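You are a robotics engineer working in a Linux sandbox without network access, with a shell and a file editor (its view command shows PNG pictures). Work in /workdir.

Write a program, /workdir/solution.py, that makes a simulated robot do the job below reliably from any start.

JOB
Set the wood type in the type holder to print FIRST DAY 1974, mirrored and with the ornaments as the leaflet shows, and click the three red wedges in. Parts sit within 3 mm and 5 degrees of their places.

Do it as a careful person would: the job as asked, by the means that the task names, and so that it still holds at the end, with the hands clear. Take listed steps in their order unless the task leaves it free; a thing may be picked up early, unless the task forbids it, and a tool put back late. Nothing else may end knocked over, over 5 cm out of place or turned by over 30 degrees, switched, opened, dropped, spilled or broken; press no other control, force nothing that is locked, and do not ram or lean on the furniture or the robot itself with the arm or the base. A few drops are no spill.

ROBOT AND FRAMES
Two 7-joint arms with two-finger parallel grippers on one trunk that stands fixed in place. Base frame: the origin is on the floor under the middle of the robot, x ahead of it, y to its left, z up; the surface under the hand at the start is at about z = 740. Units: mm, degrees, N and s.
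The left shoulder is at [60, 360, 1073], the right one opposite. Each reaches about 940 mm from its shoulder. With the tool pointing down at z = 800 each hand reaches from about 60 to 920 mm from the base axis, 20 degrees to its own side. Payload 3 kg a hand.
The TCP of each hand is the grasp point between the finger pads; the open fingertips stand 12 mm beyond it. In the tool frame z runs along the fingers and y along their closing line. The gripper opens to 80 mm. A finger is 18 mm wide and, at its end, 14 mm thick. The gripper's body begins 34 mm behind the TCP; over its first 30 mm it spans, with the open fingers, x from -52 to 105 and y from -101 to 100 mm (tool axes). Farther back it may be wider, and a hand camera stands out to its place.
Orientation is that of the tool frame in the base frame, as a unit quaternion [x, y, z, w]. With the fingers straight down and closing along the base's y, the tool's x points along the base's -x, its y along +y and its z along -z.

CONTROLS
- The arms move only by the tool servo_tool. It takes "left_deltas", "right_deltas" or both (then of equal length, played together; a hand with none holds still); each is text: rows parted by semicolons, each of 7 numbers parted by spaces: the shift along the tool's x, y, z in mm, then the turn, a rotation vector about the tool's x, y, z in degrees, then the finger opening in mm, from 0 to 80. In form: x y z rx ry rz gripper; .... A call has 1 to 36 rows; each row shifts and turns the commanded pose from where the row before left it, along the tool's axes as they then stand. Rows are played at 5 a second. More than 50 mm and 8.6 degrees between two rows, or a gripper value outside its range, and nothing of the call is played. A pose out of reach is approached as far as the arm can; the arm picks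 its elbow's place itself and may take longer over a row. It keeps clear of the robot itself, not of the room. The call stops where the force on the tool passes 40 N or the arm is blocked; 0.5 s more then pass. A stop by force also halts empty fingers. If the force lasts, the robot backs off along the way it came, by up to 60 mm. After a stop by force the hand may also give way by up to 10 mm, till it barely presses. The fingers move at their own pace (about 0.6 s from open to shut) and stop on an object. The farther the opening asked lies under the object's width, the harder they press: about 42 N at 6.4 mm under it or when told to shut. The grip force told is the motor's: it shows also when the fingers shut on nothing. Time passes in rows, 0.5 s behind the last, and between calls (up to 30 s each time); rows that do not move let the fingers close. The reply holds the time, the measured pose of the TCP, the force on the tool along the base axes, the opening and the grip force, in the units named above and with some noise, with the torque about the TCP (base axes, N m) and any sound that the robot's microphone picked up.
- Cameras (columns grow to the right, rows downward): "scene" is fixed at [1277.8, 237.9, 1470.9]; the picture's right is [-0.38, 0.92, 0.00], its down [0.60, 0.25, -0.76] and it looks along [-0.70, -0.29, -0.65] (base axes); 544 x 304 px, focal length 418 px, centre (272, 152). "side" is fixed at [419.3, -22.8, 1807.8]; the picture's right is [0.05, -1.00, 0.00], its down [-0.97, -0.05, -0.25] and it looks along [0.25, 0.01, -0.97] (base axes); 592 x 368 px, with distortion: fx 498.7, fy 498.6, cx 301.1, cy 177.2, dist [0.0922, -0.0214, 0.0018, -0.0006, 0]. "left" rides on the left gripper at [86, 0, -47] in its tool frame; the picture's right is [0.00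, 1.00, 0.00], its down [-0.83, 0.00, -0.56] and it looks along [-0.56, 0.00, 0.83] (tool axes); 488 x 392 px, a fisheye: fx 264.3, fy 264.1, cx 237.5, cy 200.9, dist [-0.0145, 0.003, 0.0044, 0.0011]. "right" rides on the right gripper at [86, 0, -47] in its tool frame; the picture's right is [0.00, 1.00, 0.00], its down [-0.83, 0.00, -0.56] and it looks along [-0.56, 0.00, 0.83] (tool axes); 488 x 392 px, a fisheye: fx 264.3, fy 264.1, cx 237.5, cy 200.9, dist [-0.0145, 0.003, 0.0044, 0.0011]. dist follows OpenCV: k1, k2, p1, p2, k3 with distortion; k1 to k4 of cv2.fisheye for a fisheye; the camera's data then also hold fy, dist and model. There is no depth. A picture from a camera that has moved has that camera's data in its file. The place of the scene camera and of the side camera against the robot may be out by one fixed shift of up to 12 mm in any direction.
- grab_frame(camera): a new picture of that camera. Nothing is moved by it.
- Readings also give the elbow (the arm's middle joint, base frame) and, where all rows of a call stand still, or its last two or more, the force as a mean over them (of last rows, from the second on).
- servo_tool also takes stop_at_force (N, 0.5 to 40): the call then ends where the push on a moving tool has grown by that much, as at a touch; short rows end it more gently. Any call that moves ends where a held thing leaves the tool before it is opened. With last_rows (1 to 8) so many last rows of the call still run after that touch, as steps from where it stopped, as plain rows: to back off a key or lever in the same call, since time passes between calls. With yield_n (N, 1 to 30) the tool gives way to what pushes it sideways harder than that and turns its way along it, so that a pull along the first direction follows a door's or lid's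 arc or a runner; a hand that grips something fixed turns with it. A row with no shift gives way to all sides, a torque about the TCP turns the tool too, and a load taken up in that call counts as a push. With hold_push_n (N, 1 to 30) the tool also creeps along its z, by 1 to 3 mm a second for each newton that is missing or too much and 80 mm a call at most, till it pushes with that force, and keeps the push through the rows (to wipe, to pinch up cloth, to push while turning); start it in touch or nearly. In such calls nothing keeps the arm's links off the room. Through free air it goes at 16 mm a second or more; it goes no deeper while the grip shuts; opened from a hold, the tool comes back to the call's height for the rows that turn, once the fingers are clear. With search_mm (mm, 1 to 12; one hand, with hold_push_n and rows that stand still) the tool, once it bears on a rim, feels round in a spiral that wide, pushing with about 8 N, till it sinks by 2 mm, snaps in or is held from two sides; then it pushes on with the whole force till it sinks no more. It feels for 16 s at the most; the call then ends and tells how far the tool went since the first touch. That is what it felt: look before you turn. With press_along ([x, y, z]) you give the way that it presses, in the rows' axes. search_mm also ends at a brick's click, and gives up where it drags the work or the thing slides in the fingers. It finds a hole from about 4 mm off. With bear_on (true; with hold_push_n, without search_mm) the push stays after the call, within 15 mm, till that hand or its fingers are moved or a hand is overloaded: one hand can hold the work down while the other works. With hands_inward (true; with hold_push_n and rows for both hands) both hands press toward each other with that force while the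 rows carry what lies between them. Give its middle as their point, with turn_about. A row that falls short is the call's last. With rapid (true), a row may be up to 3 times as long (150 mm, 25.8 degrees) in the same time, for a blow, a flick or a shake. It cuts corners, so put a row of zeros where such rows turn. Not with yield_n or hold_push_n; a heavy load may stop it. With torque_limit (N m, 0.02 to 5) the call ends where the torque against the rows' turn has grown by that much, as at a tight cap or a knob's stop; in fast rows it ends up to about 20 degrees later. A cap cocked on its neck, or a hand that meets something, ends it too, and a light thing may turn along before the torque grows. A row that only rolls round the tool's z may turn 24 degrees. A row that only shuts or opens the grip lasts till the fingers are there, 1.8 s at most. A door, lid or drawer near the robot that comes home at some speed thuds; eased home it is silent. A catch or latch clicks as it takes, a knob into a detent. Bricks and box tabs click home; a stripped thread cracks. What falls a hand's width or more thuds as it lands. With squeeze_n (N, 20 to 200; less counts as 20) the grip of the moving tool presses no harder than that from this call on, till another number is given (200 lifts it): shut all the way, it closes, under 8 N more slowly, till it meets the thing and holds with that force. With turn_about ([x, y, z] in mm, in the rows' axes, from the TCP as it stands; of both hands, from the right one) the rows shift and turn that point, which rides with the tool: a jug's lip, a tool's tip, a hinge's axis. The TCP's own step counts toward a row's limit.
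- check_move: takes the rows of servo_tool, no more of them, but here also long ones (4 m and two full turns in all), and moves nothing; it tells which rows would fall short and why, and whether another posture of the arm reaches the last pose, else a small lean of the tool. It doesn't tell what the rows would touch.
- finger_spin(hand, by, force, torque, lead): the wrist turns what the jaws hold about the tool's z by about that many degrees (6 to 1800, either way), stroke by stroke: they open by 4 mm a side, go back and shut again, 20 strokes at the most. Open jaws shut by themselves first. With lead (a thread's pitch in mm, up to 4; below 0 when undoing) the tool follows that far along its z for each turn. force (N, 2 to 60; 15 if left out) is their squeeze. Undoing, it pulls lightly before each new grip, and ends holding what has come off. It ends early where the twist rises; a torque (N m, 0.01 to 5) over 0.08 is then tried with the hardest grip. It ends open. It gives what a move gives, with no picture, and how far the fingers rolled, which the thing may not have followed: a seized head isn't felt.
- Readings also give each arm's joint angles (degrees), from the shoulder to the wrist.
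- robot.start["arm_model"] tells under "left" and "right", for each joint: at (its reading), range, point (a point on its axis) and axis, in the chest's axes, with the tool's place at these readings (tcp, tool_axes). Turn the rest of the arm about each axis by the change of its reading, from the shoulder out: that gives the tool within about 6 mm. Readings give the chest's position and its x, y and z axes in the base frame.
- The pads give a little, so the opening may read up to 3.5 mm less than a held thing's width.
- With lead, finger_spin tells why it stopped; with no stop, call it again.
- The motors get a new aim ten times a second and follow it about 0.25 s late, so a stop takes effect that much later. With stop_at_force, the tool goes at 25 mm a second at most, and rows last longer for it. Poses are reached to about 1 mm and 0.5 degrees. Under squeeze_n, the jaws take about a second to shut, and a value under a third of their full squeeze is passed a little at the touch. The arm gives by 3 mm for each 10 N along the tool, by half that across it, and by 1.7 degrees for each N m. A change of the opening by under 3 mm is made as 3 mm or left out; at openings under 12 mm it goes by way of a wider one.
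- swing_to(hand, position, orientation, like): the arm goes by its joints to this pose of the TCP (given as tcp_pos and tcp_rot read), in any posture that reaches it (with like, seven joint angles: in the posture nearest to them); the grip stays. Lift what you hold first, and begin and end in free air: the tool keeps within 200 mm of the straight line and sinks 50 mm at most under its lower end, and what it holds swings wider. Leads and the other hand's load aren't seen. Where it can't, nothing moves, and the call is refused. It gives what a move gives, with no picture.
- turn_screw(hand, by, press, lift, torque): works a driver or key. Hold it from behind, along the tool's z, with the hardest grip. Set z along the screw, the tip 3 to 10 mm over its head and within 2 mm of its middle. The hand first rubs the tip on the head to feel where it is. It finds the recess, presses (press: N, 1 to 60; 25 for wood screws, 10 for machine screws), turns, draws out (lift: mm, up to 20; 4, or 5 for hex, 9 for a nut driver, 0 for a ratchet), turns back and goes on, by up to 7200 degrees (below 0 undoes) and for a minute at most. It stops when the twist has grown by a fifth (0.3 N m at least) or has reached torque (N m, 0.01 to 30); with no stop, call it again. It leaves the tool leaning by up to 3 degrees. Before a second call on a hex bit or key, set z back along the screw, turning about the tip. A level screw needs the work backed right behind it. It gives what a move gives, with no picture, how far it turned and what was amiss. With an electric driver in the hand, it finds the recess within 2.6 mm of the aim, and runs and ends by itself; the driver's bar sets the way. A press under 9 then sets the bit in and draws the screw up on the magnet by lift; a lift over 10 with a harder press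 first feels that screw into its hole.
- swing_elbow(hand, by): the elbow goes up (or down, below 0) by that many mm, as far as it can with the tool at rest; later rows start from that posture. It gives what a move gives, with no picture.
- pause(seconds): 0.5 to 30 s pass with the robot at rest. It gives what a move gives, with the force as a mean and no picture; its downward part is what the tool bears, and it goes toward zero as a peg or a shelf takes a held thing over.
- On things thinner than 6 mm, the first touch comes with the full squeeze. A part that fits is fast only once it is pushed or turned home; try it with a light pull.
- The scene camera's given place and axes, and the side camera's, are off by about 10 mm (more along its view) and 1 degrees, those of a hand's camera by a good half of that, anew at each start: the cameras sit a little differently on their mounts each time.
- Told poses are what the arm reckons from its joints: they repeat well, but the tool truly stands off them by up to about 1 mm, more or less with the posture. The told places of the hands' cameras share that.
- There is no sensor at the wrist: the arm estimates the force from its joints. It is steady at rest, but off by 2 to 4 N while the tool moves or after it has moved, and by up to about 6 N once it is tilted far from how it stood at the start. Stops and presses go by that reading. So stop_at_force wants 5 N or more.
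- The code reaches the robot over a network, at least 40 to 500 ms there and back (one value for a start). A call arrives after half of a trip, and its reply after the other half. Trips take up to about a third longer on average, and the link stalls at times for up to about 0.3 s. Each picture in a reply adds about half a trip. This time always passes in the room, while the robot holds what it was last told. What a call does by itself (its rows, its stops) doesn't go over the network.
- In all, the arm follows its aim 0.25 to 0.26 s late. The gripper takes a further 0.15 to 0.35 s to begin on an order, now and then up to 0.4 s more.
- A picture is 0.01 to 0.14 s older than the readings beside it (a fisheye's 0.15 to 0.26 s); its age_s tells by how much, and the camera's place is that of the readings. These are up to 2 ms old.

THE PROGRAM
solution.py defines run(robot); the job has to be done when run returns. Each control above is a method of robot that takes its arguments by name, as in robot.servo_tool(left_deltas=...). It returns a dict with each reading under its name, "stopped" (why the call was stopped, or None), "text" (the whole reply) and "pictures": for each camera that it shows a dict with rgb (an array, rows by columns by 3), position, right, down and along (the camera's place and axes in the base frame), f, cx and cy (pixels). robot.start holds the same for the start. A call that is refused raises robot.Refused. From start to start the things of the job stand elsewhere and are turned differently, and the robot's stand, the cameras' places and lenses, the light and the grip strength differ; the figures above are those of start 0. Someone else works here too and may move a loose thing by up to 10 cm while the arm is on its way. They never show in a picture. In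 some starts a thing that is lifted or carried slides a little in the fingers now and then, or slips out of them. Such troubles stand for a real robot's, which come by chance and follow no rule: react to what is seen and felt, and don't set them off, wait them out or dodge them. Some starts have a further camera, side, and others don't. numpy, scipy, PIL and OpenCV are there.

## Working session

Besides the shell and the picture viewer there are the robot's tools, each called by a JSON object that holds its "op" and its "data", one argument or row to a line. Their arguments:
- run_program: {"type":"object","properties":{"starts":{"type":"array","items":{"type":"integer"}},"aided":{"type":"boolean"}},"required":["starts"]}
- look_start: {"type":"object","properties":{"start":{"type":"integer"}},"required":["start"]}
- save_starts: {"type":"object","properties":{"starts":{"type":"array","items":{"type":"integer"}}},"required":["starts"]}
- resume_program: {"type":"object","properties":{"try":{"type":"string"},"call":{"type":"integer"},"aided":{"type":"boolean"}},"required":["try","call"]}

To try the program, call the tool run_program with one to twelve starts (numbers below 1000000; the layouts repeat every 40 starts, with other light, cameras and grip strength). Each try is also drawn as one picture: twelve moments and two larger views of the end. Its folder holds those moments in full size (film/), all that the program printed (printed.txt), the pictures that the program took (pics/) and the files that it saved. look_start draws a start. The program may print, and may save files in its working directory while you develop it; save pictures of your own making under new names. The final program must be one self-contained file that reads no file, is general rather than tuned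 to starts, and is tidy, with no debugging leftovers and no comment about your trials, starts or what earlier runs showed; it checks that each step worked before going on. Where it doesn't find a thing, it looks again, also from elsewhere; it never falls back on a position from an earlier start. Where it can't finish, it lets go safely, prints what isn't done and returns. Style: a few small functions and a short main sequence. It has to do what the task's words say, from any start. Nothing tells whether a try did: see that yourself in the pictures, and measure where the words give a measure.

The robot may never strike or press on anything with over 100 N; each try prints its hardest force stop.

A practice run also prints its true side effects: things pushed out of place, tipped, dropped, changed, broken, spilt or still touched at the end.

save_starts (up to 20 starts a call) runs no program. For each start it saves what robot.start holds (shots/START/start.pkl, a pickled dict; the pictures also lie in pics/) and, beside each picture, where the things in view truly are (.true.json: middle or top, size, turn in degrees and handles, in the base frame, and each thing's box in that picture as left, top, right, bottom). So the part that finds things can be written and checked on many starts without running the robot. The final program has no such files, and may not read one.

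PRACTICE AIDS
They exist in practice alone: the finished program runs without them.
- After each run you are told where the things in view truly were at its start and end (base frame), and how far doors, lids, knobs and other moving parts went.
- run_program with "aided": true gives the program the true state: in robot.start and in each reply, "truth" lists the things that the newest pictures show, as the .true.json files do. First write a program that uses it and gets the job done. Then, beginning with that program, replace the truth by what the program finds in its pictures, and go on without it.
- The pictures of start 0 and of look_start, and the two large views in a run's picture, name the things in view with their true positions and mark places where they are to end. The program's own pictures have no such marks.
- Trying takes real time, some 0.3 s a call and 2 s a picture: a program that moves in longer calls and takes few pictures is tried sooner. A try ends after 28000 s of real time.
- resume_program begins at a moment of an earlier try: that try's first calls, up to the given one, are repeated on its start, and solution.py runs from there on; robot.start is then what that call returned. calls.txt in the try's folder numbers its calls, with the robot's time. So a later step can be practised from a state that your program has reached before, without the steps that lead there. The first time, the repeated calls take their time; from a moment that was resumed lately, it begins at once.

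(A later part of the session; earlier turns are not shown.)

```bash
cd /workdir/dev/parts; cat c_find.py d_parts.py e_hand.py
```

```text
# ---------------------------------------------------------------- finding the leaflets and the holder


def sheet_pose(x, y, yaw):
    """A leaflet's frame: y along its foot, z up the sheet, x out of its back."""
    return upright(x, y, TABLE, yaw) @ pose(turn=(0, LEAN, 0)) @ pose((0, 0, 6))


def screened(view, points, leaflets):
    """Which of the points lie behind a leaflet in this view, or right on it."""
    hidden = np.zeros(points.shape[:-1], bool)
    for leaflet in leaflets:
        eye, ends = (apply(inverse(leaflet), at) + (8, 0, 0) for at in (view.eye, points))
        through = eye + (ends - eye) * (eye[0] / (eye[0] - ends[..., :1] + 1e-9))
        inside = (np.abs(through[..., 1]) < SHEET[0] / 2 + 4) & (np.abs(through[..., 2] - SHEET[1] / 2) < SHEET[1] / 2)
        hidden |= inside & (eye[0] * ends[..., 0] < 0)
    return hidden


def contrast(image, valid, reach):
    """The brightness against that of the surroundings, 0 where nothing is seen."""
    level, valid = np.log(np.float32(image) + 12), np.float32(valid)
    around = cv2.GaussianBlur(level * valid, (0, 0), reach) / (cv2.GaussianBlur(valid, (0, 0), reach) + 1e-6)
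    return (level - around) * valid


def mosaic(views, points, reach, leaflets=()):
    """The contrast on a plane of points, from all views together."""
    total, count = 0.0, 0.3
    for view in views:
        valid = (view.sample(view.clear, points) > 0.9) & ~screened(view, points, leaflets)
        total, count = total + contrast(view.sample(view.grey, points), valid, reach), count + valid
    return np.float32(total / count)


def best_match(image, template):
    """The highest correlation, and the row and column of the template's corner there."""
    _, score, _, (column, row) = cv2.minMaxLoc(cv2.matchTemplate(image + grain(image.shape), template, cv2.TM_CCOEFF_NORMED))
    return score, row, column


def grain(shape):
    """A fine chequer that keeps blank areas from matching anything."""
    return np.float32(np.indices(shape).sum(axis=0) % 2) * 0.1


def find_leaflet(views, pictures, xs=(650, 1100), ys=(-700, 900)):
    """The pose of the leaflet with these pictures that stands within the given bounds, or None."""
    across, up = np.arange(-SHEET[0] / 2, SHEET[0] / 2 + 1, 5), np.arange(0, SHEET[1] - 40, 5)
    drawn = np.full((len(across), len(up)), 180, np.uint8)
    for text, grey in zip(pictures, (50, 110)):
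        cv2.fillPoly(drawn, [np.int32((quad - (across[0], 0))[:, ::-1] * 16 / 5) for quad in numbers(text)], grey, shift=4)
    template = contrast(cv2.GaussianBlur(drawn, (0, 0), 0.8), drawn > 0, 8)
    line, tries = np.arange(*ys, 5), []
    for x in np.arange(*xs, 10):
        score, row, _ = best_match(mosaic(views, apply(sheet_pose(x, 0, 0), grid(0, line, up)), 8), template)
        tries.append((score, x, line[row] - across[0]))

    def mismatch(place):
        return -best_match(mosaic(views, apply(sheet_pose(*place), grid(0, across, up)), 8), template)[0]

    start = np.array([*max(tries)[1:], 0.0])
    steps = np.vstack([start, start + np.diag([6, 6, 2])])
    found = minimize(mismatch, start, method="Nelder-Mead", options=dict(initial_simplex=steps, xatol=0.3, fatol=1e-3))
    LOG.say("leaflet", found.x, found.fun)  # DEBUG
    return sheet_pose(*found.x) if found.fun < -0.5 else None


def search_holder(views, leaflets, middle=(650, 100), reach=(400, 650), filling=()):
    """The rough pose of the holder, with these parts in it, somewhere round the given middle; or None."""
    xs, ys = (np.arange(m - r, m + r, 3.0) for m, r in zip(middle, reach))
    image, tries = mosaic(views, grid(xs, ys, RIM), 7, leaflets), []
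    shapes = [(rectangle(*OUTLINE), 80)] + [(rectangle(*pocket), 35) for pocket in POCKETS]
    shapes += [(part.corners[:4], 130) for part in filling]
    for yaw in range(0, 360, 6):
        drawn = np.full((73, 73), 130, np.uint8)
        for corners, grey in shapes:
            corners = apply(upright(108, 108, 0, yaw), corners)
            cv2.fillConvexPoly(drawn, np.int32(corners[:, 1::-1] * 16 / 3), grey, shift=4)
        tries.append((*best_match(image, contrast(cv2.GaussianBlur(drawn, (0, 0), 0.8), drawn > 0, 7)), yaw))
    score, row, column, yaw = max(tries)
    LOG.say("holder search", score, xs[row + 36], ys[column + 36], yaw)  # DEBUG
    return upright(xs[row + 36], ys[column + 36], RIM, yaw) if score > 0.35 else None


@lru_cache(None)
def rim_points():
    """Points on the holder's top edges, the way along each edge, the way onto the top, and which edge a pocket."""
    rows = []
    for number, box in enumerate([OUTLINE] + POCKETS):
        corners = rectangle(*box, EDGE)
        for start, end in zip(corners, np.roll(corners, -1, axis=0)):
            along, length = unit(end - start), np.linalg.norm(end - start)
            onto = np.cross(along, (0, 0, 1 if number else -1))
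            places = np.linspace(4, length - 4, max(5, round(length / 5)))
            rows += [(start + along * place, along, onto, number > 0) for place in places]
    return [np.array(column) for column in zip(*rows)]


def uncovered(view, parts, margin=3):
    """1 where the view shows neither the hand nor one of the parts, nor is within so many pixels of them."""
    usable = view.clear.copy()
    for part in parts:
        cv2.fillConvexPoly(usable, cv2.convexHull(np.int32(view.project(part.corners))), 0)
    return cv2.erode(usable, np.ones((2 * margin + 1,) * 2))


def rim_in_view(view, holder, reach, usable):
    """The rim points that can be seen, the pixels where their edges are, the edges' normals and their strengths."""
    points, along, onto, pocket = rim_points()
    pixels = view.project(apply(holder, points))
    tangents = unit(view.project(apply(holder, points + along / 10)) - pixels)
    normals = tangents[:, ::-1] * (1, -1)
    normals *= np.sign(np.sum(normals * (view.project(apply(holder, points + onto / 10)) - pixels), axis=1))[:, None]
    steps = np.arange(-reach - 2, reach + 2.01, 0.25)
    lines = np.float32(pixels[:, None] + steps[:, None] * normals[:, None])
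    profiles = np.mean([cv2.remap(view.grey, lines + np.float32(k * tangents[:, None]), None, cv2.INTER_LINEAR)
                        for k in range(-2, 3)], axis=0)
    slopes = gaussian_filter1d((profiles / (profiles.max(axis=1, keepdims=True) + 5)) ** 1.6, 2.5, axis=1, order=1)
    slopes[~pocket] = np.abs(slopes[~pocket])
    peak = slopes[:, 7:-7].argmax(axis=1) + 7
    before, top, after = (slopes[np.arange(len(peak)), peak + k] for k in (-1, 0, 1))
    offsets = steps[peak] + np.clip((before - after) / np.minimum(before - 2 * top + after, -1e-9) / 8, -0.25, 0.25)
    strength = np.clip(top / 0.03, 0, 1) * (np.abs(offsets) < reach)
    side = np.sum(unit(points - apply(inverse(holder), view.eye)) * onto, axis=1)
    edge_on = ~pocket & (side > 0) & (side < 0.15)
    seen = (cv2.remap(usable, np.float32(pixels[None]), None, cv2.INTER_LINEAR)[0] > 0.9) & ~edge_on
    return points[seen], (pixels + offsets[:, None] * normals)[seen], normals[seen], strength[seen], pocket[seen]


def fit_holder(view, guess, parts=(), reaches=(10, 8, 6, 4, 3, 2, 2), trust=0.5):
    """The holder's pose as its edges show it in this view, and the share of its edges that fit it.

    The parts hide some of the edges; trust tells how firmly the holder is taken to lie on the table.
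    """
    usable, holder, share = uncovered(view, parts), guess, 0.0
    for reach in reaches:
        points, pixels, normals, strength, pocket = rim_in_view(view, holder, reach, usable)
        if len(points) < 30:
            return guess, 0.0
        weights = strength * np.where(pocket, 1, 0.5)

        def distances(step):
            at = holder @ pose(step[:3], step[3:6])
            return np.sum((view.project(apply(at, points)) - pixels) * normals, axis=1) - step[6] * pocket

        def errors(step):
            at, scale = holder @ pose(step[:3], step[3:6]), reach / 5
            misses = distances(step) * weights
            robust = np.sign(misses) * scale * np.sqrt(np.log1p((misses / scale) ** 2))
            level = np.r_[at[2, 3] - RIM, at[2, :2] * 400] * trust * (1 if reach < 5 else 10)
            return np.r_[robust, level, step[:6] / 100, step[6] * 2]

        step = least_squares(errors, np.zeros(7), max_nfev=12).x
        share = float(np.average((np.abs(distances(step)) < 0.9) & (strength > 0.3), weights=1 + 2 * pocket))
        holder = holder @ pose(step[:3], step[3:6])
    return holder, share


def solve_mount(camera, views, holders):
    """The mount under which the holder lies still on the table in all views, that holder, and each view's miss."""
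    corners = rectangle(*OUTLINE)
    seen = [apply(inverse(view.pose) @ holder, corners) for view, holder in zip(views, holders)]

    def misses(values):
        mount, wanted = camera.mount @ pose(values[:3], values[3:6]), apply(upright(*values[6:8], RIM, values[8]), corners)
        return np.array([apply(view.told @ mount, points) - wanted for view, points in zip(views, seen)])

    first = np.r_[np.zeros(6), holders[-1][:2, 3], yaw_of(holders[-1])]
    found = least_squares(lambda values: np.r_[misses(values).ravel(), values[:3] / 20, values[3:6]], first, loss="soft_l1").x
    mount = camera.mount @ pose(found[:3], found[3:6])
    return mount, upright(*found[6:8], RIM, found[8]), np.abs(misses(found)).max(axis=(1, 2))


# ---------------------------------------------------------------- finding the parts


def slant(view, points):
    """How many degrees from straight down the view looks at the points."""
    return np.degrees(np.arccos(unit(view.eye - points)[..., 2]))


def coloured_spots(views, leaflets, known=(), level=TABLE):
    """Places on a level where all views that can tell show a small wooden or red thing that isn't known."""
    points = grid(np.arange(250, 1050, 2), np.arange(-600, 750, 2), level + 13)
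    least = np.full(points.shape[:2], np.inf, np.float32)
    disc = cv2.getStructuringElement(cv2.MORPH_ELLIPSE, (37, 37))
    for view in views:
        valid = (view.sample(view.clear, points) > 0.9) & (slant(view, points) < 62) & ~screened(view, points, leaflets)
        colour = view.sample(np.maximum(view.wood, view.red), points)
        colour -= 2 * cv2.morphologyEx(cv2.GaussianBlur(colour, (0, 0), 2), cv2.MORPH_OPEN, disc)
        colour *= valid * view.sample(uncovered(view, known), points)
        light = cv2.GaussianBlur(view.sample(view.grey, points), (0, 0), 15)
        share = cv2.GaussianBlur(colour, (0, 0), 3) / (light + 20)
        least = np.where(cv2.erode(np.uint8(valid), np.ones((7, 7))) > 0, np.minimum(least, share), least)
    least[np.isinf(least)] = 0
    peaks = (least == cv2.dilate(least, np.ones((15, 15)))) & (least > 0.05)
    return points[peaks][np.argsort(-least[peaks])]


def likely_parts(view, spot, others, kinds, level, fallen):
    """Parts of these kinds round the spot that look like what the view shows there, the likeliest first."""
    tries, height = [], level + BODY / 2
    image = view.colour_of(kinds[0]) * uncovered(view, [part for part in others if part.middle[2] + 5 > level], 0)
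    for kind in kinds:
        slack = 0.75 * radius_of(kind)
        patch = Patch(view, np.r_[spot[:2], height], radius_of(kind) + slack)
        colour, cut = patch.read(image), round(slack * patch.scale)
        yaws = range(0, 180 if kind in SAME_BOTH_WAYS and not fallen else 360, 15)
        for rest, yaw in product(rests(kind)[:None if fallen else 1], yaws):
            at = upright(*spot[:2], level, yaw) @ rest
            score, row, column = best_match(colour, patch.draw(kind, at).sum(axis=0)[cut:-cut, cut:-cut])
            rays = patch.points[tuple(patch.size // 2 + np.array([[row - cut, 0], [column - cut, 0]]))] - view.eye
            there, here = rays * (height - view.eye[2]) / rays[:, 2:]
            tries.append(Part(kind, shifted(at, there - here), -score, seated=TABLE + 5 < level < RIM - 5))
    return sorted(tries, key=lambda part: part.misfit)


def recognise(views, spot, others, level=TABLE, fallen=None):
    """The standing part that fits best at a spot, with the misfits of the kinds that come close.

    If fallen names a kind, it is the best fitting part of that kind instead, however it rests.
    """
    near = grid(spot[0] + np.arange(-6, 7, 3), spot[1] + np.arange(-6, 7, 3), level + BODY / 2)
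    red = views[0].sample(views[0].red, near).mean() > views[0].sample(views[0].wood, near).mean()
    kinds, chosen = [fallen] if fallen else [kind for kind in KINDS if (kind == "wedge") == red], []
    for view in views[:None if fallen else 1]:
        wanted = len(chosen) + (4 if fallen else 5)
        for part in likely_parts(view, spot, others, kinds, level, fallen):
            if len(chosen) < wanted and not any(alike(part, other, 40) for other in chosen):
                chosen.append(part)
    fits = sorted((fit_part(views, part, others) for part in chosen), key=lambda part: part.misfit)
    fits[0].rivals = {part.kind: part.misfit for part in fits[::-1]}
    return fits[0]


def leaning(views, part, others):
    """The part as it fits the views best if it may lean any way."""
    starts = [part.pose]
    if 0.12 < part.misfit < 0.5:
        sightings = [sighting for view in views if (sighting := Sighting(view, part, others, 8)).seen > 0.3]
        turns = Rotation.random(1200, random_state=0).as_rotvec(degrees=True)
        starts += sorted((nudged(part.pose, np.r_[0, 0, 0, turn]) for turn in turns),
                         key=lambda at: sum(np.sum(s.errors(part.kind, at) ** 2) for s in sightings))[:8]
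    fits = [fit_part(views, Part(part.kind, at, seated=part.seated), others, FREE, rounds=9) for at in starts]
    best = min(fits, key=lambda fit: fit.misfit)
    return best if best.misfit < 0.75 * part.misfit else part


def alike(part, other, degrees):
    """Whether two parts are of one kind and turned alike."""
    turns = [angle_between(other.pose, at) for at in same_looking(part.kind, part.pose)]
    return part.kind == other.kind and min(turns) < degrees


def same_looking(kind, at):
    return [at, at @ upright(0, 0, 0, 180)] if kind in SAME_BOTH_WAYS else [at]


def best_views(views, spot, leaflets, number=2):
    """The views that show a spot largest."""
    round_it = np.add(spot, rectangle(0, 0, 24, 24))
    good = [view for view in views if view.shows(round_it) and not screened(view, (round_it + spot) / 2, leaflets).any()]
    return sorted(good, key=lambda view: np.linalg.norm(view.eye - spot) ** 2 / (view.eye[2] - spot[2]))[:number]


# ---------------------------------------------------------------- the hands

DOWN = pose(turn=(0, 180, 0))
TIP = 12.0
TRAVEL = TABLE + 70
SQUEEZE = 25


class Setback(Exception):
    """A step has not worked, and has to be planned anew."""


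class GiveUp(Exception):
    """The job can't be finished."""


def pointing(position, heading=0.0, pitch=0.0, roll=0.0):
    """A tool pose with the fingers down, or pitched forward and rolled leftward, and the camera behind them."""
    return upright(*position, heading) @ pose(turn=(roll, 0, 0)) @ pose(turn=(0, -pitch, 0)) @ DOWN


def at_height(tool, z):
    return shifted(tool, (0, 0, z - tool[2, 3]))


def above(tool):
    """The pose drawn back along the fingers to the height at which the hand travels."""
    return tool @ pose((0, 0, min(TRAVEL - tool[2, 3], 80) / min(tool[2, 2], -0.5))) if tool[2, 3] < TRAVEL else tool


def hand_boxes(opening):
    """Middles and half sizes of the boxes that fingers, body, camera and wrist fill, in the tool's frame."""
    tips, knuckles = opening / 2 + 14, opening / 2 + 27
    boxes = [((-9, -tips, -10), (9, tips, TIP)), ((-11, -knuckles, -34), (11, knuckles, -8)),
             ((-24, -101, -70), (24, 101, -34)), ((-33, -101, -140), (33, 101, -64)),
             ((0, -22, -100), (105, 22, -33)), ((-52, -20, -100), (0, 20, -46)), ((-55, -55, -330), (55, 55, -100))]
    low, high = np.array(boxes, float).transpose(1, 0, 2)
    return (low + high) / 2, (high - low) / 2


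def lowest(tool, opening):
    """The height of the hand's lowest corner."""
    middles, halves = hand_boxes(opening)
    return float((apply(tool, middles)[:, 2] - halves @ np.abs(tool[2, :3])).min())


def clearance(tool, opening, obstacles):
    """How far the hand is from the table and from the nearest obstacle point; below 0 where they overlap."""
    middles, halves = hand_boxes(opening)
    points = (obstacles - tool[:3, 3]) @ tool[:3, :3]
    points = points[(np.abs(points[:, :2]) < 125).all(axis=1)]
    gaps = np.abs(points[:, None] - middles) - halves
    distances = np.linalg.norm(np.maximum(gaps, 0), axis=2) + np.minimum(gaps.max(axis=2), 0)
    return min(distances.min(initial=100), lowest(tool, opening) - TABLE)


class Hand:
    """One arm with its gripper and its camera."""

    def __init__(self, robot, name):
        self.robot, self.name, self.reading = robot, name, robot.start
        self.side = 1 if name == "left" else -1
        self.shoulder = np.array([60, 360 * self.side, 1073])
        self.park = pointing((350, 500 * self.side, 980))
        self.opening, self.held, self.misses, self.clicks = 80.0, None, 0, 0
        self.mount = self.balance = None

    @property
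    def tool(self):
        tool = pose(self.reading[f"{self.name}_tcp_pos"])
        tool[:3, :3] = Rotation.from_quat(self.reading[f"{self.name}_tcp_rot"]).as_matrix()
        return tool

    @property
    def width(self):
        return self.reading[f"{self.name}_grip_width"]

    def look(self):
        picture = self.robot.grab_frame(camera=self.name)["pictures"][self.name]
        view = View(picture, self, self.tool, self.width)
        LOG.view(view)  # DEBUG
        return view

    def wrist_middle(self, tool):
        """The heading that the tool has at this place with the wrist in the middle of its range."""
        return np.degrees(np.arctan2(*(tool[:3, 3] - self.shoulder)[1::-1])) - 45 * self.side

    def heading(self, tool):
        middle = self.wrist_middle(tool)
        return middle + wrapped(np.degrees(np.arctan2(-tool[0, 1], tool[1, 1])) - middle)

    def leeway(self, tool):
        """How much stretch or turn of the wrist is left at this pose; below 0 it is out of reach."""
        along = tool[:3, 2]
        back = self.shoulder - (tool[:3, 3] - 207 * along)
        stretch = np.linalg.norm(back - 88 * unit(back - along * (back @ along)))
        return min(718 - stretch, 156 - abs(self.heading(tool) - self.wrist_middle(tool)), tool[1, 3] * self.side + 290)

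    def raise_elbow(self):
        """Swings the elbow back up if it has drifted to the side, where it shortens the reach."""
        wrist, elbow = apply(self.tool, (0, 0, -207)), self.reading[f"{self.name}_elbow"]
        if abs(unit(np.cross(wrist - self.shoulder, elbow - self.shoulder))[2]) > 0.55:
            with suppress(self.robot.Refused):
                self.reading = self.robot.swing_elbow(hand=self.name, by=250)
                LOG.say("elbow", elbow, self.reading[f"{self.name}_elbow"])  # DEBUG

    @property
    def twisted(self):
        """Whether the shoulder has wound round toward the end of its range."""
        return abs(self.reading[f"{self.name}_joint angles"][0]) > 100

    def untwist(self):
        """Brings the arm back to a posture like its first one, with the tool where it is."""
        position, orientation = (self.reading[f"{self.name}_tcp_{what}"] for what in ("pos", "rot"))
        with suppress(self.robot.Refused):
            self.reading = self.robot.swing_to(hand=self.name, position=position, orientation=orientation,
                                               like=self.robot.start[f"{self.name}_joint angles"])
        LOG.say("UNTWIST", self.reading[f"{self.name}_joint angles"])  # DEBUG

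    def line(self, start, end, step=45.0):
        """Poses from start to end, a row apart, that turn the way the wrist can."""
        first, last = (np.r_[at[:3, 3], self.heading(at), turn_of(upright(0, 0, 0, -self.heading(at)) @ at @ DOWN)]
                       for at in (start, end))
        count = int(max(np.linalg.norm((last - first)[:3]) / step, np.linalg.norm((last - first)[3:]) / 8)) + 1
        return [upright(*at[:4]) @ pose(turn=at[4:]) @ DOWN for at in np.linspace(first, last, count + 1)[1:]]

    def rows(self, poses):
        steps = [inverse(a) @ b for a, b in zip(poses, poses[1:])]
        return [" ".join(f"{value:.3f}" for value in (*step[:3, 3], *turn_of(step), self.opening)) for step in steps]

    def can_follow(self, poses):
        rows = self.rows([self.tool, *poses[::-1][::len(poses) // 36 + 1][::-1]])
        try:
            verdict = self.robot.check_move(**{f"{self.name}_deltas": "; ".join(rows)})["text"]
            LOG.say("check", len(rows), verdict) if "short" in verdict else None  # DEBUG
            return "short" not in verdict
        except self.robot.Refused:
            return False

    def play(self, poses, rest=1, **options):
        """Moves through the poses; gives why it was stopped, or None."""
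        rows = self.rows([self.tool, *poses] + [poses[-1]] * rest)
        for first in range(0, len(rows), 36):
            deltas = {f"{self.name}_deltas": "; ".join(rows[first:first + 36])}
            try:
                self.reading = self.robot.servo_tool(**deltas, squeeze_n=SQUEEZE, **options)
            except self.robot.Refused as refusal:
                raise Setback(f"a move was refused: {refusal}") from refusal
            LOG.move(self, poses[-1], options)  # DEBUG
            self.clicks += "snap" in self.reading["text"] or "click" in self.reading["text"]
            if self.held and self.width < 5:
                raise Setback(f"the {self.held.kind} has slipped out of the fingers")
            if self.reading["stopped"]:
                return self.reading["stopped"]
        return None

    def move(self, target, step=45.0, **options):
        return self.play(self.line(self.tool, target, step), **options)

    def shift(self, vector, step=45.0, **options):
        return self.move(shifted(self.tool, vector), step, **options)

    def off(self, target):
        """How far the tool is from a pose, with a degree counted as half a mm."""
        miss = inverse(target) @ self.tool
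        return max(np.linalg.norm(miss[:3, 3]), np.linalg.norm(turn_of(miss)) / 2)

    def settle(self, target, across=0.4, along=0.7):
        """Comes to the target again and again from one side, which cancels the joints' sticking."""
        for _ in range(6):
            miss = np.abs(apply(inverse(target), self.tool[:3, 3]))
            if miss[1] < across and max(miss[0], miss[2]) < along:
                return
            aside = shifted(target, (3, 3, 3))
            self.play([*self.line(self.tool, aside), aside, target], rest=2)

    def lower(self, z, step, force):
        """Goes straight down to this height; tells whether it got there without touching anything."""
        return not self.move(at_height(self.tool, z), step, stop_at_force=force)

    def rise(self):
        self.move(at_height(self.tool, TRAVEL), step=15, rest=0)

    def grips(self):
        """Whether something is still between the fingers once they have had time to shut."""
        self.reading = self.robot.pause(seconds=1)
        return self.width > 5

    def set_fingers(self, opening):
        self.opening = min(opening, 80.0)
        self.play([self.tool], rest=2)
```

```bash
cd /workdir/dev/parts; cat f_scene.py
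```

```text
# ---------------------------------------------------------------- what is where


def box_points(at, low, high, spacing):
    """Points that fill a box."""
    axes = [np.linspace(a, b, int((b - a) / spacing) + 2) if b > a else a for a, b in zip(low, high)]
    return apply(at, grid(*axes).reshape(-1, 3))


@lru_cache(None)
def holder_points():
    """Points on the holder's top, on its pockets' rims and on their floors."""
    points = box_points(np.eye(4), (-88, -56, 0), (88, 56, 0), 7)
    for pocket in POCKETS:
        points[(np.abs(points[:, :2] - pocket[:2]) < np.array(pocket[2:]) / 2).all(axis=1), 2] = FLOOR - RIM
    return np.vstack([points, rim_points()[0] * (1, 1, 0)])


def leaflet_points(leaflet, with_kit):
    """Points on a leaflet and the sides of its stand, and on the room that a kit takes up before it."""
    half, foot = SHEET[0] / 2, upright(*leaflet[:2, 3], TABLE, yaw_of(leaflet))
    points = [box_points(leaflet, (0, -half, -6), (0, half, SHEET[1]), 8)]
    for side in (-140, 140):
        behind = box_points(foot, (0, side, 0), (170, side, 250), 15)
        points.append(behind[apply(inverse(leaflet), behind)[:, 0] > 0])
    if with_kit:
        points += [box_points(foot, (-238, -220, 50), (0, 0, 50), 12), box_points(foot, (-150, -196, 78), (-120, 0, 78), 12)]
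    return np.vstack(points)


class Scene:
    """All that is known about the table: leaflets, holder, loose parts, and the parts set into the holder."""

    def __init__(self, robot):
        self.hands = [Hand(robot, "left"), Hand(robot, "right")]
        self.leaflets, self.fixtures = [], np.zeros((0, 3))
        self.holder, self.area = None, None
        self.loose, self.set, self.lost = [], [], None

    @property
    def seated(self):
        return [Part(part.kind, self.holder @ part.pose, seated=True) for part in self.set]

    @property
    def known(self):
        return self.loose + self.seated

    def over_holder(self, spot, margin=0.0):
        return bool(np.all(np.abs(apply(inverse(self.holder), spot)[:2]) < np.array(OUTLINE[2:]) / 2 + margin))

    def in_area(self, spot, margin):
        return cv2.pointPolygonTest(self.area, (float(spot[0]), float(spot[1])), True) > -margin

    def in_kit(self, spot):
        """Whether a spot lies among the things of the neighbouring kit."""
        return any(spot[0] > leaflet[0, 3] - 280 and spot[1] > leaflet[1, 3] - 190 for leaflet in self.leaflets[1:])

    def obstacles(self, without=None):
        points = [self.fixtures, apply(self.holder, holder_points())]
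        for part in self.known:
            if part is not without:
                width, depth = KINDS[part.kind][:2]
                points.append(box_points(part.pose, (-width / 2, -depth / 2, 0), (width / 2, depth / 2, FACE), 8))
        return np.vstack(points)


def route(scene, hand, start, end):
    """Poses that lead above the parts and round the leaflets from start to end, or None."""
    start_up, end_up = (at_height(at, max(at[2, 3], TRAVEL)) for at in (start, end))
    room = min(6.0, *(clearance(at, hand.opening, scene.fixtures) - 1 for at in (start, start_up, end_up, end)))
    leeway = min(0.0, *(hand.leeway(at) - 2 for at in (start, start_up, end_up, end)))
    exits = [(0, 0, 0), (-60, 0, 0), (-130, 0, 0), (-110, 70, 0), (-110, -70, 0), (-220, 0, 40)]
    for out, into in sorted(product(exits, exits), key=lambda pair: np.abs(pair).sum()):
        corners = [start, start_up, shifted(start_up, out), shifted(end_up, into), end_up, end]
        legs = [(a, b) for a, b in zip(corners, corners[1:]) if not np.allclose(a, b)]
        if all(at[0, 3] > 330 and hand.leeway(at) >= leeway and clearance(at, hand.opening, scene.fixtures) >= room
               for a, b in legs for at in hand.line(a, b, 15)):
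            return [at for a, b in legs for at in hand.line(a, b, 30 if hand.held else 45)] or [end]
    return None


def park(scene, hands):
    for hand in hands:
        if hand.off(hand.park) > 30:
            hand.play(route(scene, hand, hand.tool, hand.park) or hand.line(hand.tool, hand.park))


def make_way(scene, hand):
    """Parks the other hand, and gives this one a posture in which it has its full reach."""
    park(scene, [other for other in scene.hands if other is not hand or hand.twisted])
    if hand.twisted:
        hand.untwist()
    hand.raise_elbow()


def travel(scene, hand, target):
    """Takes the hand to the target, with the other one out of the way; draws back to try again if it falls short."""
    for _ in range(2):
        make_way(scene, hand)
        poses = route(scene, hand, hand.tool, target)
        if poses is None:
            raise Setback("there is no free way")
        if stopped := hand.play(poses, rest=2):
            raise Setback(stopped)
        if hand.off(target) < 6:
            return
        LOG.say("SHORT", hand.reading[f"{hand.name}_joint angles"])  # DEBUG
        hand.shift(150 * unit((hand.shoulder - hand.tool[:3, 3]) * (1, 1, 0)), step=30)
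    raise Setback("the arm falls short")


def locate_leaflets(scene, views):
    """Finds the job's leaflet, and that of the neighbouring kit if one stands to its left."""
    own = find_leaflet(views, LEAFLETS[0])
    if own is not None:
        x, y = own[:2, 3]
        other = find_leaflet(views, LEAFLETS[1], (x - 50, x + 60), (y + 200, y + 1200))
        scene.leaflets = [own] if other is None else [own, other]
        scene.fixtures = np.vstack([leaflet_points(leaflet, leaflet is other) for leaflet in scene.leaflets])


def possible(scene, hand, tool):
    return hand.leeway(tool) > 0 and clearance(tool, 80, scene.fixtures) > 20


def look_from(scene, hand, targets):
    """Views from those of the targets that the hand can get to."""
    views = []
    for target in targets:
        while hand.leeway(target) < 20 and apart(target[:3, 3], hand.shoulder) > 650:
            target = shifted(target, 10 * unit((hand.shoulder - target[:3, 3]) * (1, 1, 0)))
        if possible(scene, hand, target):
            with suppress(Setback):
                travel(scene, hand, target)
            views.append(hand.look())
    return views


def survey(scene, offset=0):
    """Views of the whole table from both hands."""
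    views = []
    for hand, lanes in zip(scene.hands, ((450, 290, 130), (-310, -140, 30))):
        places = [(x + offset, y - offset, 910) for n, y in enumerate(lanes) for x in (470, 615, 760)[::(-1) ** n]]
        hand.opening = 80.0
        views += look_from(scene, hand, [pointing(place) for place in places])
    return views


def locate_holder(scene, view, added=()):
    """Measures the holder in this view, where it was or where it has been moved to; tells whether it was seen."""
    def fit(guess, *reaches):
        parts = [Part(part.kind, guess @ part.pose) for part in filling]
        return fit_holder(view, guess, parts + [carried(view.camera)] if view.camera.held else parts, *reaches)

    filling = [*scene.set, *added]
    holder, share = fit(scene.holder, (5, 4, 3, 2, 2))
    if share < 0.7:
        rough = search_holder([view], scene.leaflets, scene.holder[:2, 3], (240, 240), filling)
        holder, share = (holder, share) if rough is None else fit(rough)
    LOG.holder(scene, holder, share)  # DEBUG
    if share >= 0.7:
        scene.holder = holder
    return share >= 0.7


def measure_holder(scene, hand, tool, added=()):
    """Measures the holder from just past a pose in which the tool is to work there; gives that view."""
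    close = [at_height(tool @ pose((-ahead, 0, 0)), TRAVEL + up) for ahead, up in ((46, 0), (23, 30), (0, 70))]
    close = [at for at in close if hand.leeway(at) > 0 and clearance(at, hand.opening, scene.fixtures) > 4]
    wide = [shifted(holder_lookout(scene, hand, turn, 0), (0, 0, 60)) for turn in (0, 60, -60, 30)]
    for target in close[:1] + [at for at in wide if possible(scene, hand, at)]:
        travel(scene, hand, target)
        if locate_holder(scene, view := hand.look(), added):
            return view
    raise Setback("the holder can't be seen")


def carried(hand):
    return Part(hand.held.kind, hand.tool @ hand.held.pose)


def withdrawn(scene, hand, target):
    """The target, drawn back toward the shoulder as far as reach and room ask."""
    for _ in range(40):
        if hand.leeway(target) < 20 or not possible(scene, hand, target):
            target = shifted(target, 10 * unit((hand.shoulder - target[:3, 3]) * (1, 1, 0)))
    return target


def holder_lookout(scene, hand, turn, aside):
    """A pose from which the hand sees the whole holder, turned and set aside as asked."""
    heading = np.degrees(np.arctan2(*(scene.holder[:3, 3] - hand.shoulder)[1::-1])) + turn
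    return withdrawn(scene, hand, pointing(apply(upright(*scene.holder[:3, 3], heading), (-25, aside, 125)), heading))


def calibrate(scene, hand):
    """Finds how the camera really sits on the hand, from views of the holder from several sides."""
    views, holders = [], []
    for turn, aside in [(-85, 0), (-40, 55), (0, -55), (40, 55), (85, 0), (60, -40), (0, 40), (-60, -40)] * 2:
        for view in look_from(scene, hand, [holder_lookout(scene, hand, turn, aside)]):
            rough = search_holder([view], scene.leaflets, scene.holder[:2, 3], (240, 240))
            holder, share = (None, 0) if rough is None else fit_holder(view, rough, trust=0.01)
            if share > 0.8 and view.shows(apply(holder, rectangle(0, 0, 150, 90))):
                views, holders, scene.holder = views + [view], holders + [holder], rough
        while len(views) >= 5:
            mount, holder, misses = solve_mount(hand, views, holders)
            LOG.say("mount", hand.name, (inverse(hand.mount) @ mount)[:3, 3], turn_of(inverse(hand.mount) @ mount), misses)  # DEBUG
            if misses.max() < 2.5:
                hand.mount, scene.holder = mount, holder
                return
            views, holders = views[1:], holders[1:]
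    raise Setback("the holder can't be measured")


def note(scene, part, sure=False):
    """Adds a part to the loose ones if it fits well and isn't among them yet; tells whether it did."""
    LOG.part("note", part)  # DEBUG
    part.sure = sure
    new = part.misfit < GOOD_FIT and not scene.in_kit(part.middle) and all(
        np.linalg.norm(part.middle - other.middle) > 9 for other in scene.known)
    scene.loose += [part] * new
    return new


def note_new_parts(scene, views):
    """Adds the parts that stand on the table in these views and that aren't known yet."""
    def unknown(spot):
        near = any(apart(spot, part.middle) < radius_of(part.kind) for part in scene.loose)
        return not (near or scene.over_holder(spot, 10) or scene.in_kit(spot))

    spots = coloured_spots(views, scene.leaflets)
    for spot in spots:
        sources = best_views(views, spot, scene.leaflets)
        if unknown(spot) and sources:
            others = [Part("R", upright(*at[:2], TABLE, 0)) for at in spots if apart(at, spot) > 30 and unknown(at)]
            note(scene, recognise(sources, spot, others + scene.known))


def views_round(scene, spot, height, number):
    """Views of a spot from several sides, with the hand that gets nearest to it."""
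    hand, views = min(scene.hands, key=lambda hand: apart(hand.shoulder, spot)), []
    hand.opening, bearing = 80.0, np.degrees(np.arctan2(*(spot - hand.shoulder)[1::-1]))
    for turn in (0, -100 * hand.side, 80 * hand.side, 180, -50 * hand.side, 40 * hand.side):
        target = pointing(apply(upright(*spot[:2], TABLE, bearing + turn), (86 - height / 1.6, 0, height)), bearing + turn)
        near = withdrawn(scene, hand, target)
        if len(views) < number and (apart(near[:3, 3], target[:3, 3]) < 110 or not views):
            views += look_from(scene, hand, [near])
    return views


def examine(scene, spot, kind):
    """Looks at a spot from close by, and notes the part that stands there, or else a fallen one of this kind."""
    scene.loose = [part for part in scene.loose if apart(part.middle, spot) > 12]
    views = best_views(views_round(scene, spot, 90, 3), spot, scene.leaflets, 3)
    levels = [FLOOR, RIM, FLOOR + FACE] * scene.over_holder(spot, 8) + [TABLE] * (not scene.over_holder(spot, -8))
    if views:
        fits = [recognise(views, spot, scene.known, level, kind) for level in levels]
        best = min(fits + [recognise(views, spot, scene.known)] * (TABLE in levels), key=lambda part: part.misfit)
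        LOG.part("examined", best)  # DEBUG
        note(scene, leaning(views, best, scene.known), sure=True)


def strays(scene, views):
    """The spots where these views show a part that isn't known."""
    known = scene.known + [carried(hand) for hand in scene.hands if hand.held]
    return [spot for level in (TABLE, RIM) for spot in coloured_spots(views, scene.leaflets, known, level)
            if scene.over_holder(spot) == (level == RIM) and scene.in_area(spot, 150) and not scene.in_kit(spot)]


def note_neighbours(scene, view, near):
    """Adds the parts that have come to stand near a spot since it was last seen; tells whether there are any."""
    spots = [spot for spot in strays(scene, [view]) if apart(spot, near) < 70 and not scene.over_holder(spot, 10)]
    return any([note(scene, recognise([view], spot, scene.known)) for spot in spots])


def suspects(scene, kind):
    """Spots where a missing part may be, the likeliest first; looks over the table again as they run out."""
    if scene.lost is not None:
        near, scene.lost = scene.lost, None
        views = views_round(scene, near, 170, 2)
        if apart(near, scene.holder[:3, 3]) < 200:
            any(locate_holder(scene, view) for view in views)
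        for sources in ([views], [[view] for view in views], [views]):
            spots = [spot for some in sources for spot in strays(scene, some) if apart(spot, near) < 220]
            yield from sorted(spots, key=lambda spot: apart(spot, near))[:2]
        yield near
    for offset in (None, 40, -40, 0):
        if offset is not None:
            scene.loose = []
            note_new_parts(scene, views := survey(scene, offset))
            yield from strays(scene, views)[:6]
        doubtful = [part for part in scene.loose if not part.sure]
        doubtful.sort(key=lambda part: part.rivals.get(kind, 0.35) - 2 * part.misfit)
        yield from [part.middle for part in doubtful[:2 if offset is None else 5]]


def find(scene, kind):
    """The loose part of this kind to use next; first searches till there are as many as the open places ask for."""
    def found():
        return [part for part in scene.loose if part.kind == kind]

    spots, needed = suspects(scene, kind), sum(place.kind == kind for place in places()[len(scene.set):])
    while len(found()) < needed:
        spot = next(spots, None)
        if spot is None:
            raise GiveUp(f"a {kind} can't be found")
        if len(found()) < needed and not any(part.sure and apart(part.middle, spot) < 15 for part in scene.loose):
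            examine(scene, spot, kind)
    scene.lost = None
    return min(found(), key=lambda part: (not scene.over_holder(part.middle), not part.sure, part.misfit))


def look_round(scene):
    """Finds the leaflets, the holder and the parts, and calibrates the cameras on the way."""
    overview = []
    for hand, y in zip(scene.hands, (380, -100)):
        overview += look_from(scene, hand, [pointing((450, y, 1000), pitch=25)])
    locate_leaflets(scene, overview)
    for offset in (0, 40, -40):
        views = survey(scene, offset)
        scene.holder = search_holder(views, scene.leaflets)
        if scene.holder is not None:
            break
    else:
        raise Setback("the holder can't be found")
    for hand in scene.hands[::-1]:
        calibrate(scene, hand)
    locate_leaflets(scene, overview + views[2::3])
    note_new_parts(scene, views)
    scene.area = cv2.convexHull(np.float32([part.middle[:2] for part in scene.loose] + [scene.holder[:2, 3]]))
    return True
```

```bash
cd /workdir/dev/parts; cat g_plan.py
```

```text
# ---------------------------------------------------------------- planning


@lru_cache(None)
def places():
    """Kind and pose in the holder's frame of all the type, in the leaflet's order, and of the three wedges."""
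    result = []
    for (x, y, length, _), line in zip(POCKETS, LINES):
        kinds = line if line == ["waves"] else line + ["wedge"]
        widths = np.array([KINDS[kind][0] for kind in kinds])
        widths += (length - widths.sum()) / len(kinds)
        middles = x + length / 2 - np.cumsum(widths) + widths / 2
        result += [Part(kind, pose((middle, y, FLOOR - RIM))) for kind, middle in zip(kinds, middles)]
    return sorted(result, key=lambda place: place.kind == "wedge")


def row_of(place):
    """The places that lie in one pocket with this one."""
    beside = [other for other in places() if other.pose[1, 3] == place.pose[1, 3] and other.kind != "waves"]
    return [place] if place.kind == "waves" else beside


def reach_along(part, direction):
    """How far a part's body reaches from its middle in this direction."""
    return float(np.abs(direction @ part.pose[:3, :3]) @ (*KINDS[part.kind][:2], BODY)) / 2


@dataclass(frozen=True)
class Grip:
    """A way to hold a part: how the tool is turned, and where the fingertips are against the middle of its top."""
    heading: float
    pitch: float = 0.0
    roll: float = 0.0
    depth: float = 4.2
    ahead: float = 0.0
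    aside: float = 0.0

    def tool(self, part):
        level = part.pose[:3, np.abs(part.pose[2, :3]).argmin() if not part.stands else 0]
        heading = np.degrees(np.arctan2(level[1], level[0])) + self.heading
        tips = (self.ahead, self.aside, reach_along(part, np.array([0, 0, 1])) - self.depth)
        return pointing(apply(upright(*part.middle, heading), tips), heading, self.pitch, self.roll) @ pose((0, 0, -TIP))

    def hold(self, part):
        """The tool's pose in the part's frame once the fingers have shut."""
        return inverse(part.pose) @ self.tool(part) @ pose((0, -self.aside, 0))

    def opening(self, part):
        return min(opening_for(part.kind, self.hold(part)) + 2 * abs(self.aside), 80.0)

    def bite(self, part):
        """The area that the pads cover of the part's sides, on the side where it is less."""
        hold, size = self.hold(part), np.array([*KINDS[part.kind][:2], BODY])
        axis, steps = np.abs(hold[:3, 1]).argmax(), np.arange(-0.45, 0.5, 0.1)
        sides = np.roll(grid((-0.5, 0.5), steps, steps), axis, axis=-1) * size + (0, 0, BODY / 2)
        x, _, z = np.moveaxis(apply(inverse(hold), sides), -1, 0)
        covered = np.clip(np.minimum(9 - np.abs(x), TIP - z) / 2 + 0.5, 0, 1)
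        return covered.mean(axis=(1, 2)).min() * size.prod() / size[axis]

    def cost(self, part):
        return self.awkwardness + (80 / self.bite(part) if self.bite(part) > 24 else np.inf)

    @property
    def awkwardness(self):
        askew = abs(wrapped(self.heading, 90)) / 5 + abs(self.roll) / 3 * (1 + abs(self.aside) / 8)
        return askew + abs(self.pitch) / 8 + abs(self.aside) / 5 + abs(self.ahead) / 5


SETTING_GRIPS = [Grip(heading, pitch, 0, 3.6 if pitch else 4.2) for heading, pitch in product((0, 180), (0, 8, -8))]
SQUARE_GRIPS = [Grip(heading, pitch, 0, depth, ahead) for heading, (pitch, ahead), depth in product(
    (0, 90, 180, 270), [(0, 0), (10, 0), (-10, 0), (-20, 0), (23, -3), (18, -3), (-45, 2), (-39, 2)], (7.5, 5, 2.5))]


def opening_for(kind, hold):
    """The opening that frees a part that is held like this."""
    return min(2 * reach_along(Part(kind, np.eye(4)), hold[:3, 1]) + 9, 80.0)


def margins(hand, tool, opening, obstacles):
    """The arm's leeway at a pose, and the hand's clearance there and on the way down to it."""
    high = above(tool)
    leeway = min(hand.leeway(tool), hand.leeway(high))
    if leeway < -60:
        return leeway, 0.0
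    return leeway, min(clearance(at, opening, obstacles) for at in (tool, (tool + high) / 2, high))


def strain(hand, tool, opening, obstacles):
    """A cost that grows as a pose gets tight; infinite where it can't be had."""
    leeway, room = margins(hand, tool, opening, obstacles)
    return np.inf if room < 1.5 or leeway < 0 else 10 / room + 20 / (leeway + 6)


def round_about(obstacles, spot):
    return obstacles[np.linalg.norm(obstacles - spot, axis=1) < 300]


def release_pose(scene, seat, opening):
    """The tool's pose above a part's seat where the fingers stay clear of the type before it and beside it."""
    tips = scene.holder[2, 3] + FLOOR - RIM + (BODY if len(scene.set) < len(LINES[0]) else FACE) + 1.0
    return shifted(seat, (0, 0, max(tips - lowest(seat, opening), 0.5)))


def best_seat(scene, hand, place, hold):
    """The cost of setting a part, held like this, into its place, and the tool's pose with the part seated.

    Narrow type leans back, so that it rocks toward its neighbour as it lands, not into the open pocket.
    """
    opening, narrow = opening_for(place.kind, hold), KINDS[place.kind][0] < 15 and place.kind != "wedge"
    seats = same_looking(place.kind, place.pose @ pose(turn=(0, -4.5 * narrow, 0)))
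    tools = [scene.holder @ seat @ hold for seat in seats]
    costs = [(strain(hand, release_pose(scene, tool, opening), opening, scene.fixtures), tool) for tool in tools]
    return min(costs, key=lambda cost: cost[0])


def settings(scene, place):
    """Cost, hand and grip of each way to set a part into this place."""
    options = [(best_seat(scene, hand, place, grip.hold(place))[0] + 3 * grip.awkwardness, hand, grip)
               for hand, grip in product(scene.hands, SETTING_GRIPS)]
    return [option for option in options if option[0] < np.inf]


def takings(options, part, obstacles):
    """Those of the options with which the part can be taken up, with that cost added, the easiest first."""
    costs = [(cost + strain(hand, grip.tool(part), grip.opening(part), obstacles), hand, grip)
             for cost, hand, grip in options if cost < np.inf]
    return sorted((option for option in costs if option[0] < np.inf), key=lambda option: option[0])


def landing(kind, hold):
    """The most upright rest that the hand can give a part held like this: cost, pose on touching, pose at rest."""
    opening = opening_for(kind, hold)
    for rest, lean in product(rests(kind), (0, 4, -4, 8, -8, 11, -11, 14, -14, 17, -17, 20, -20, 23, -23)):
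        at = on_level(kind, pose(turn=lean * (rest @ hold)[:3, 1]) @ rest, TABLE)
        if lowest(at @ hold, opening) > TABLE + 2 and (at @ hold)[2, 2] < -0.5:
            return (tilt_of(rest) + 2 * abs(lean)) / 3, at, on_level(kind, rest, TABLE)
    return np.inf, None, None


def fetchings(scene, part):
    """Cost, hand and grip of each square way to take a part up and put it down; the more upright, the cheaper."""
    costs = {grip: landing(part.kind, grip.hold(part))[0] + grip.cost(part)
             for grip in SQUARE_GRIPS if grip.bite(part) > 45 or not part.stands}
    return [(costs[grip], hand, grip) for hand, grip in product(scene.hands, costs)]


def odd_grip(hand, part, obstacles, heading):
    """The least awkward grip round this heading with which the hand gets at a part in a tight place."""
    def cost(values):
        grip = Grip(*values)
        leeway, room = margins(hand, grip.tool(part), grip.opening(part), obstacles)
        wants = max(12 - leeway, 0) + 3 * max(6 - room, 0) + max(90 - grip.bite(part), 0) / 3
        return grip.awkwardness + wants + 20 * max(2 - leeway, 2.5 - room, 5 - grip.bite(part) / 9, 0)

    aside = max(35 - reach_along(part, unit(part.pose[:3, 0] + part.pose[:3, 1])), 1)
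    bounds = [(heading - 45, heading + 45), (-58, 32), (-25, 25), (4.5, 12), (-5, 5), (-aside, aside)]
    return Grip(*differential_evolution(cost, bounds, maxiter=45, popsize=8, seed=heading, polish=False).x.tolist())


def ways_to_take(scene, part, place):
    """Hands and grips for a part, the best first: those that can set it, then those that can only fetch it."""
    near = round_about(scene.obstacles(without=part), part.middle)
    if part.stands:
        yield from takings(settings(scene, place), part, near)
    yield from takings(fetchings(scene, part), part, near)[:12]
    hands = [hand for hand in scene.hands if apart(hand.shoulder, part.middle) < 990]
    for headings in ((0, 90, 180, 270), (45, 135, 225, 315)):
        grips = [(hand, odd_grip(hand, part, near, heading)) for hand, heading in product(hands, headings)]
        yield from takings([(grip.cost(part), hand, grip) for hand, grip in grips], part, near)


def free_spots(scene, obstacles):
    """Places among the parts with plenty of room, the handiest for both hands first."""
    spots = grid(np.arange(400, 800, 20), np.arange(-300, 400, 20), 0).reshape(-1, 3)
    spots = [spot for spot in spots if scene.in_area(spot, 40)]
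    room = KDTree(obstacles[:, :2]).query(np.array(spots)[:, :2])[0]
    costs = [apart(spot, (560, scene.holder[1, 3] / 2)) - 6 * min(free, 70) for spot, free in zip(spots, room)]
    return [spots[n] for n in np.argsort(costs) if room[n] > 35]


def stopovers(scene, hand, place):
    """Poses on the table for the held part, from which it can be taken on toward its place."""
    hold, obstacles = inverse(hand.held.pose), scene.obstacles()
    _, touching, rest = landing(place.kind, hold)
    if rest is None:
        return
    options = settings(scene, place) if tilt_of(rest) < 45 else fetchings(scene, Part(place.kind, rest))
    options = [option for option in options if option[0] < min(cost for cost, *_ in options) + 12]
    for spot in free_spots(scene, obstacles)[:180:3]:
        near, costs = round_about(obstacles, (*spot[:2], TABLE)), {}
        for yaw in range(0, 360, 20):
            cost = strain(hand, upright(*spot, yaw) @ touching @ hold, opening_for(place.kind, hold), near)
            if cost < np.inf and (onward := takings(options, Part(place.kind, upright(*spot, yaw) @ rest), near)):
                costs[yaw] = cost + onward[0][0]
        yield from [upright(*spot, yaw) @ touching for yaw in sorted(costs, key=costs.get)[:2]]
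```

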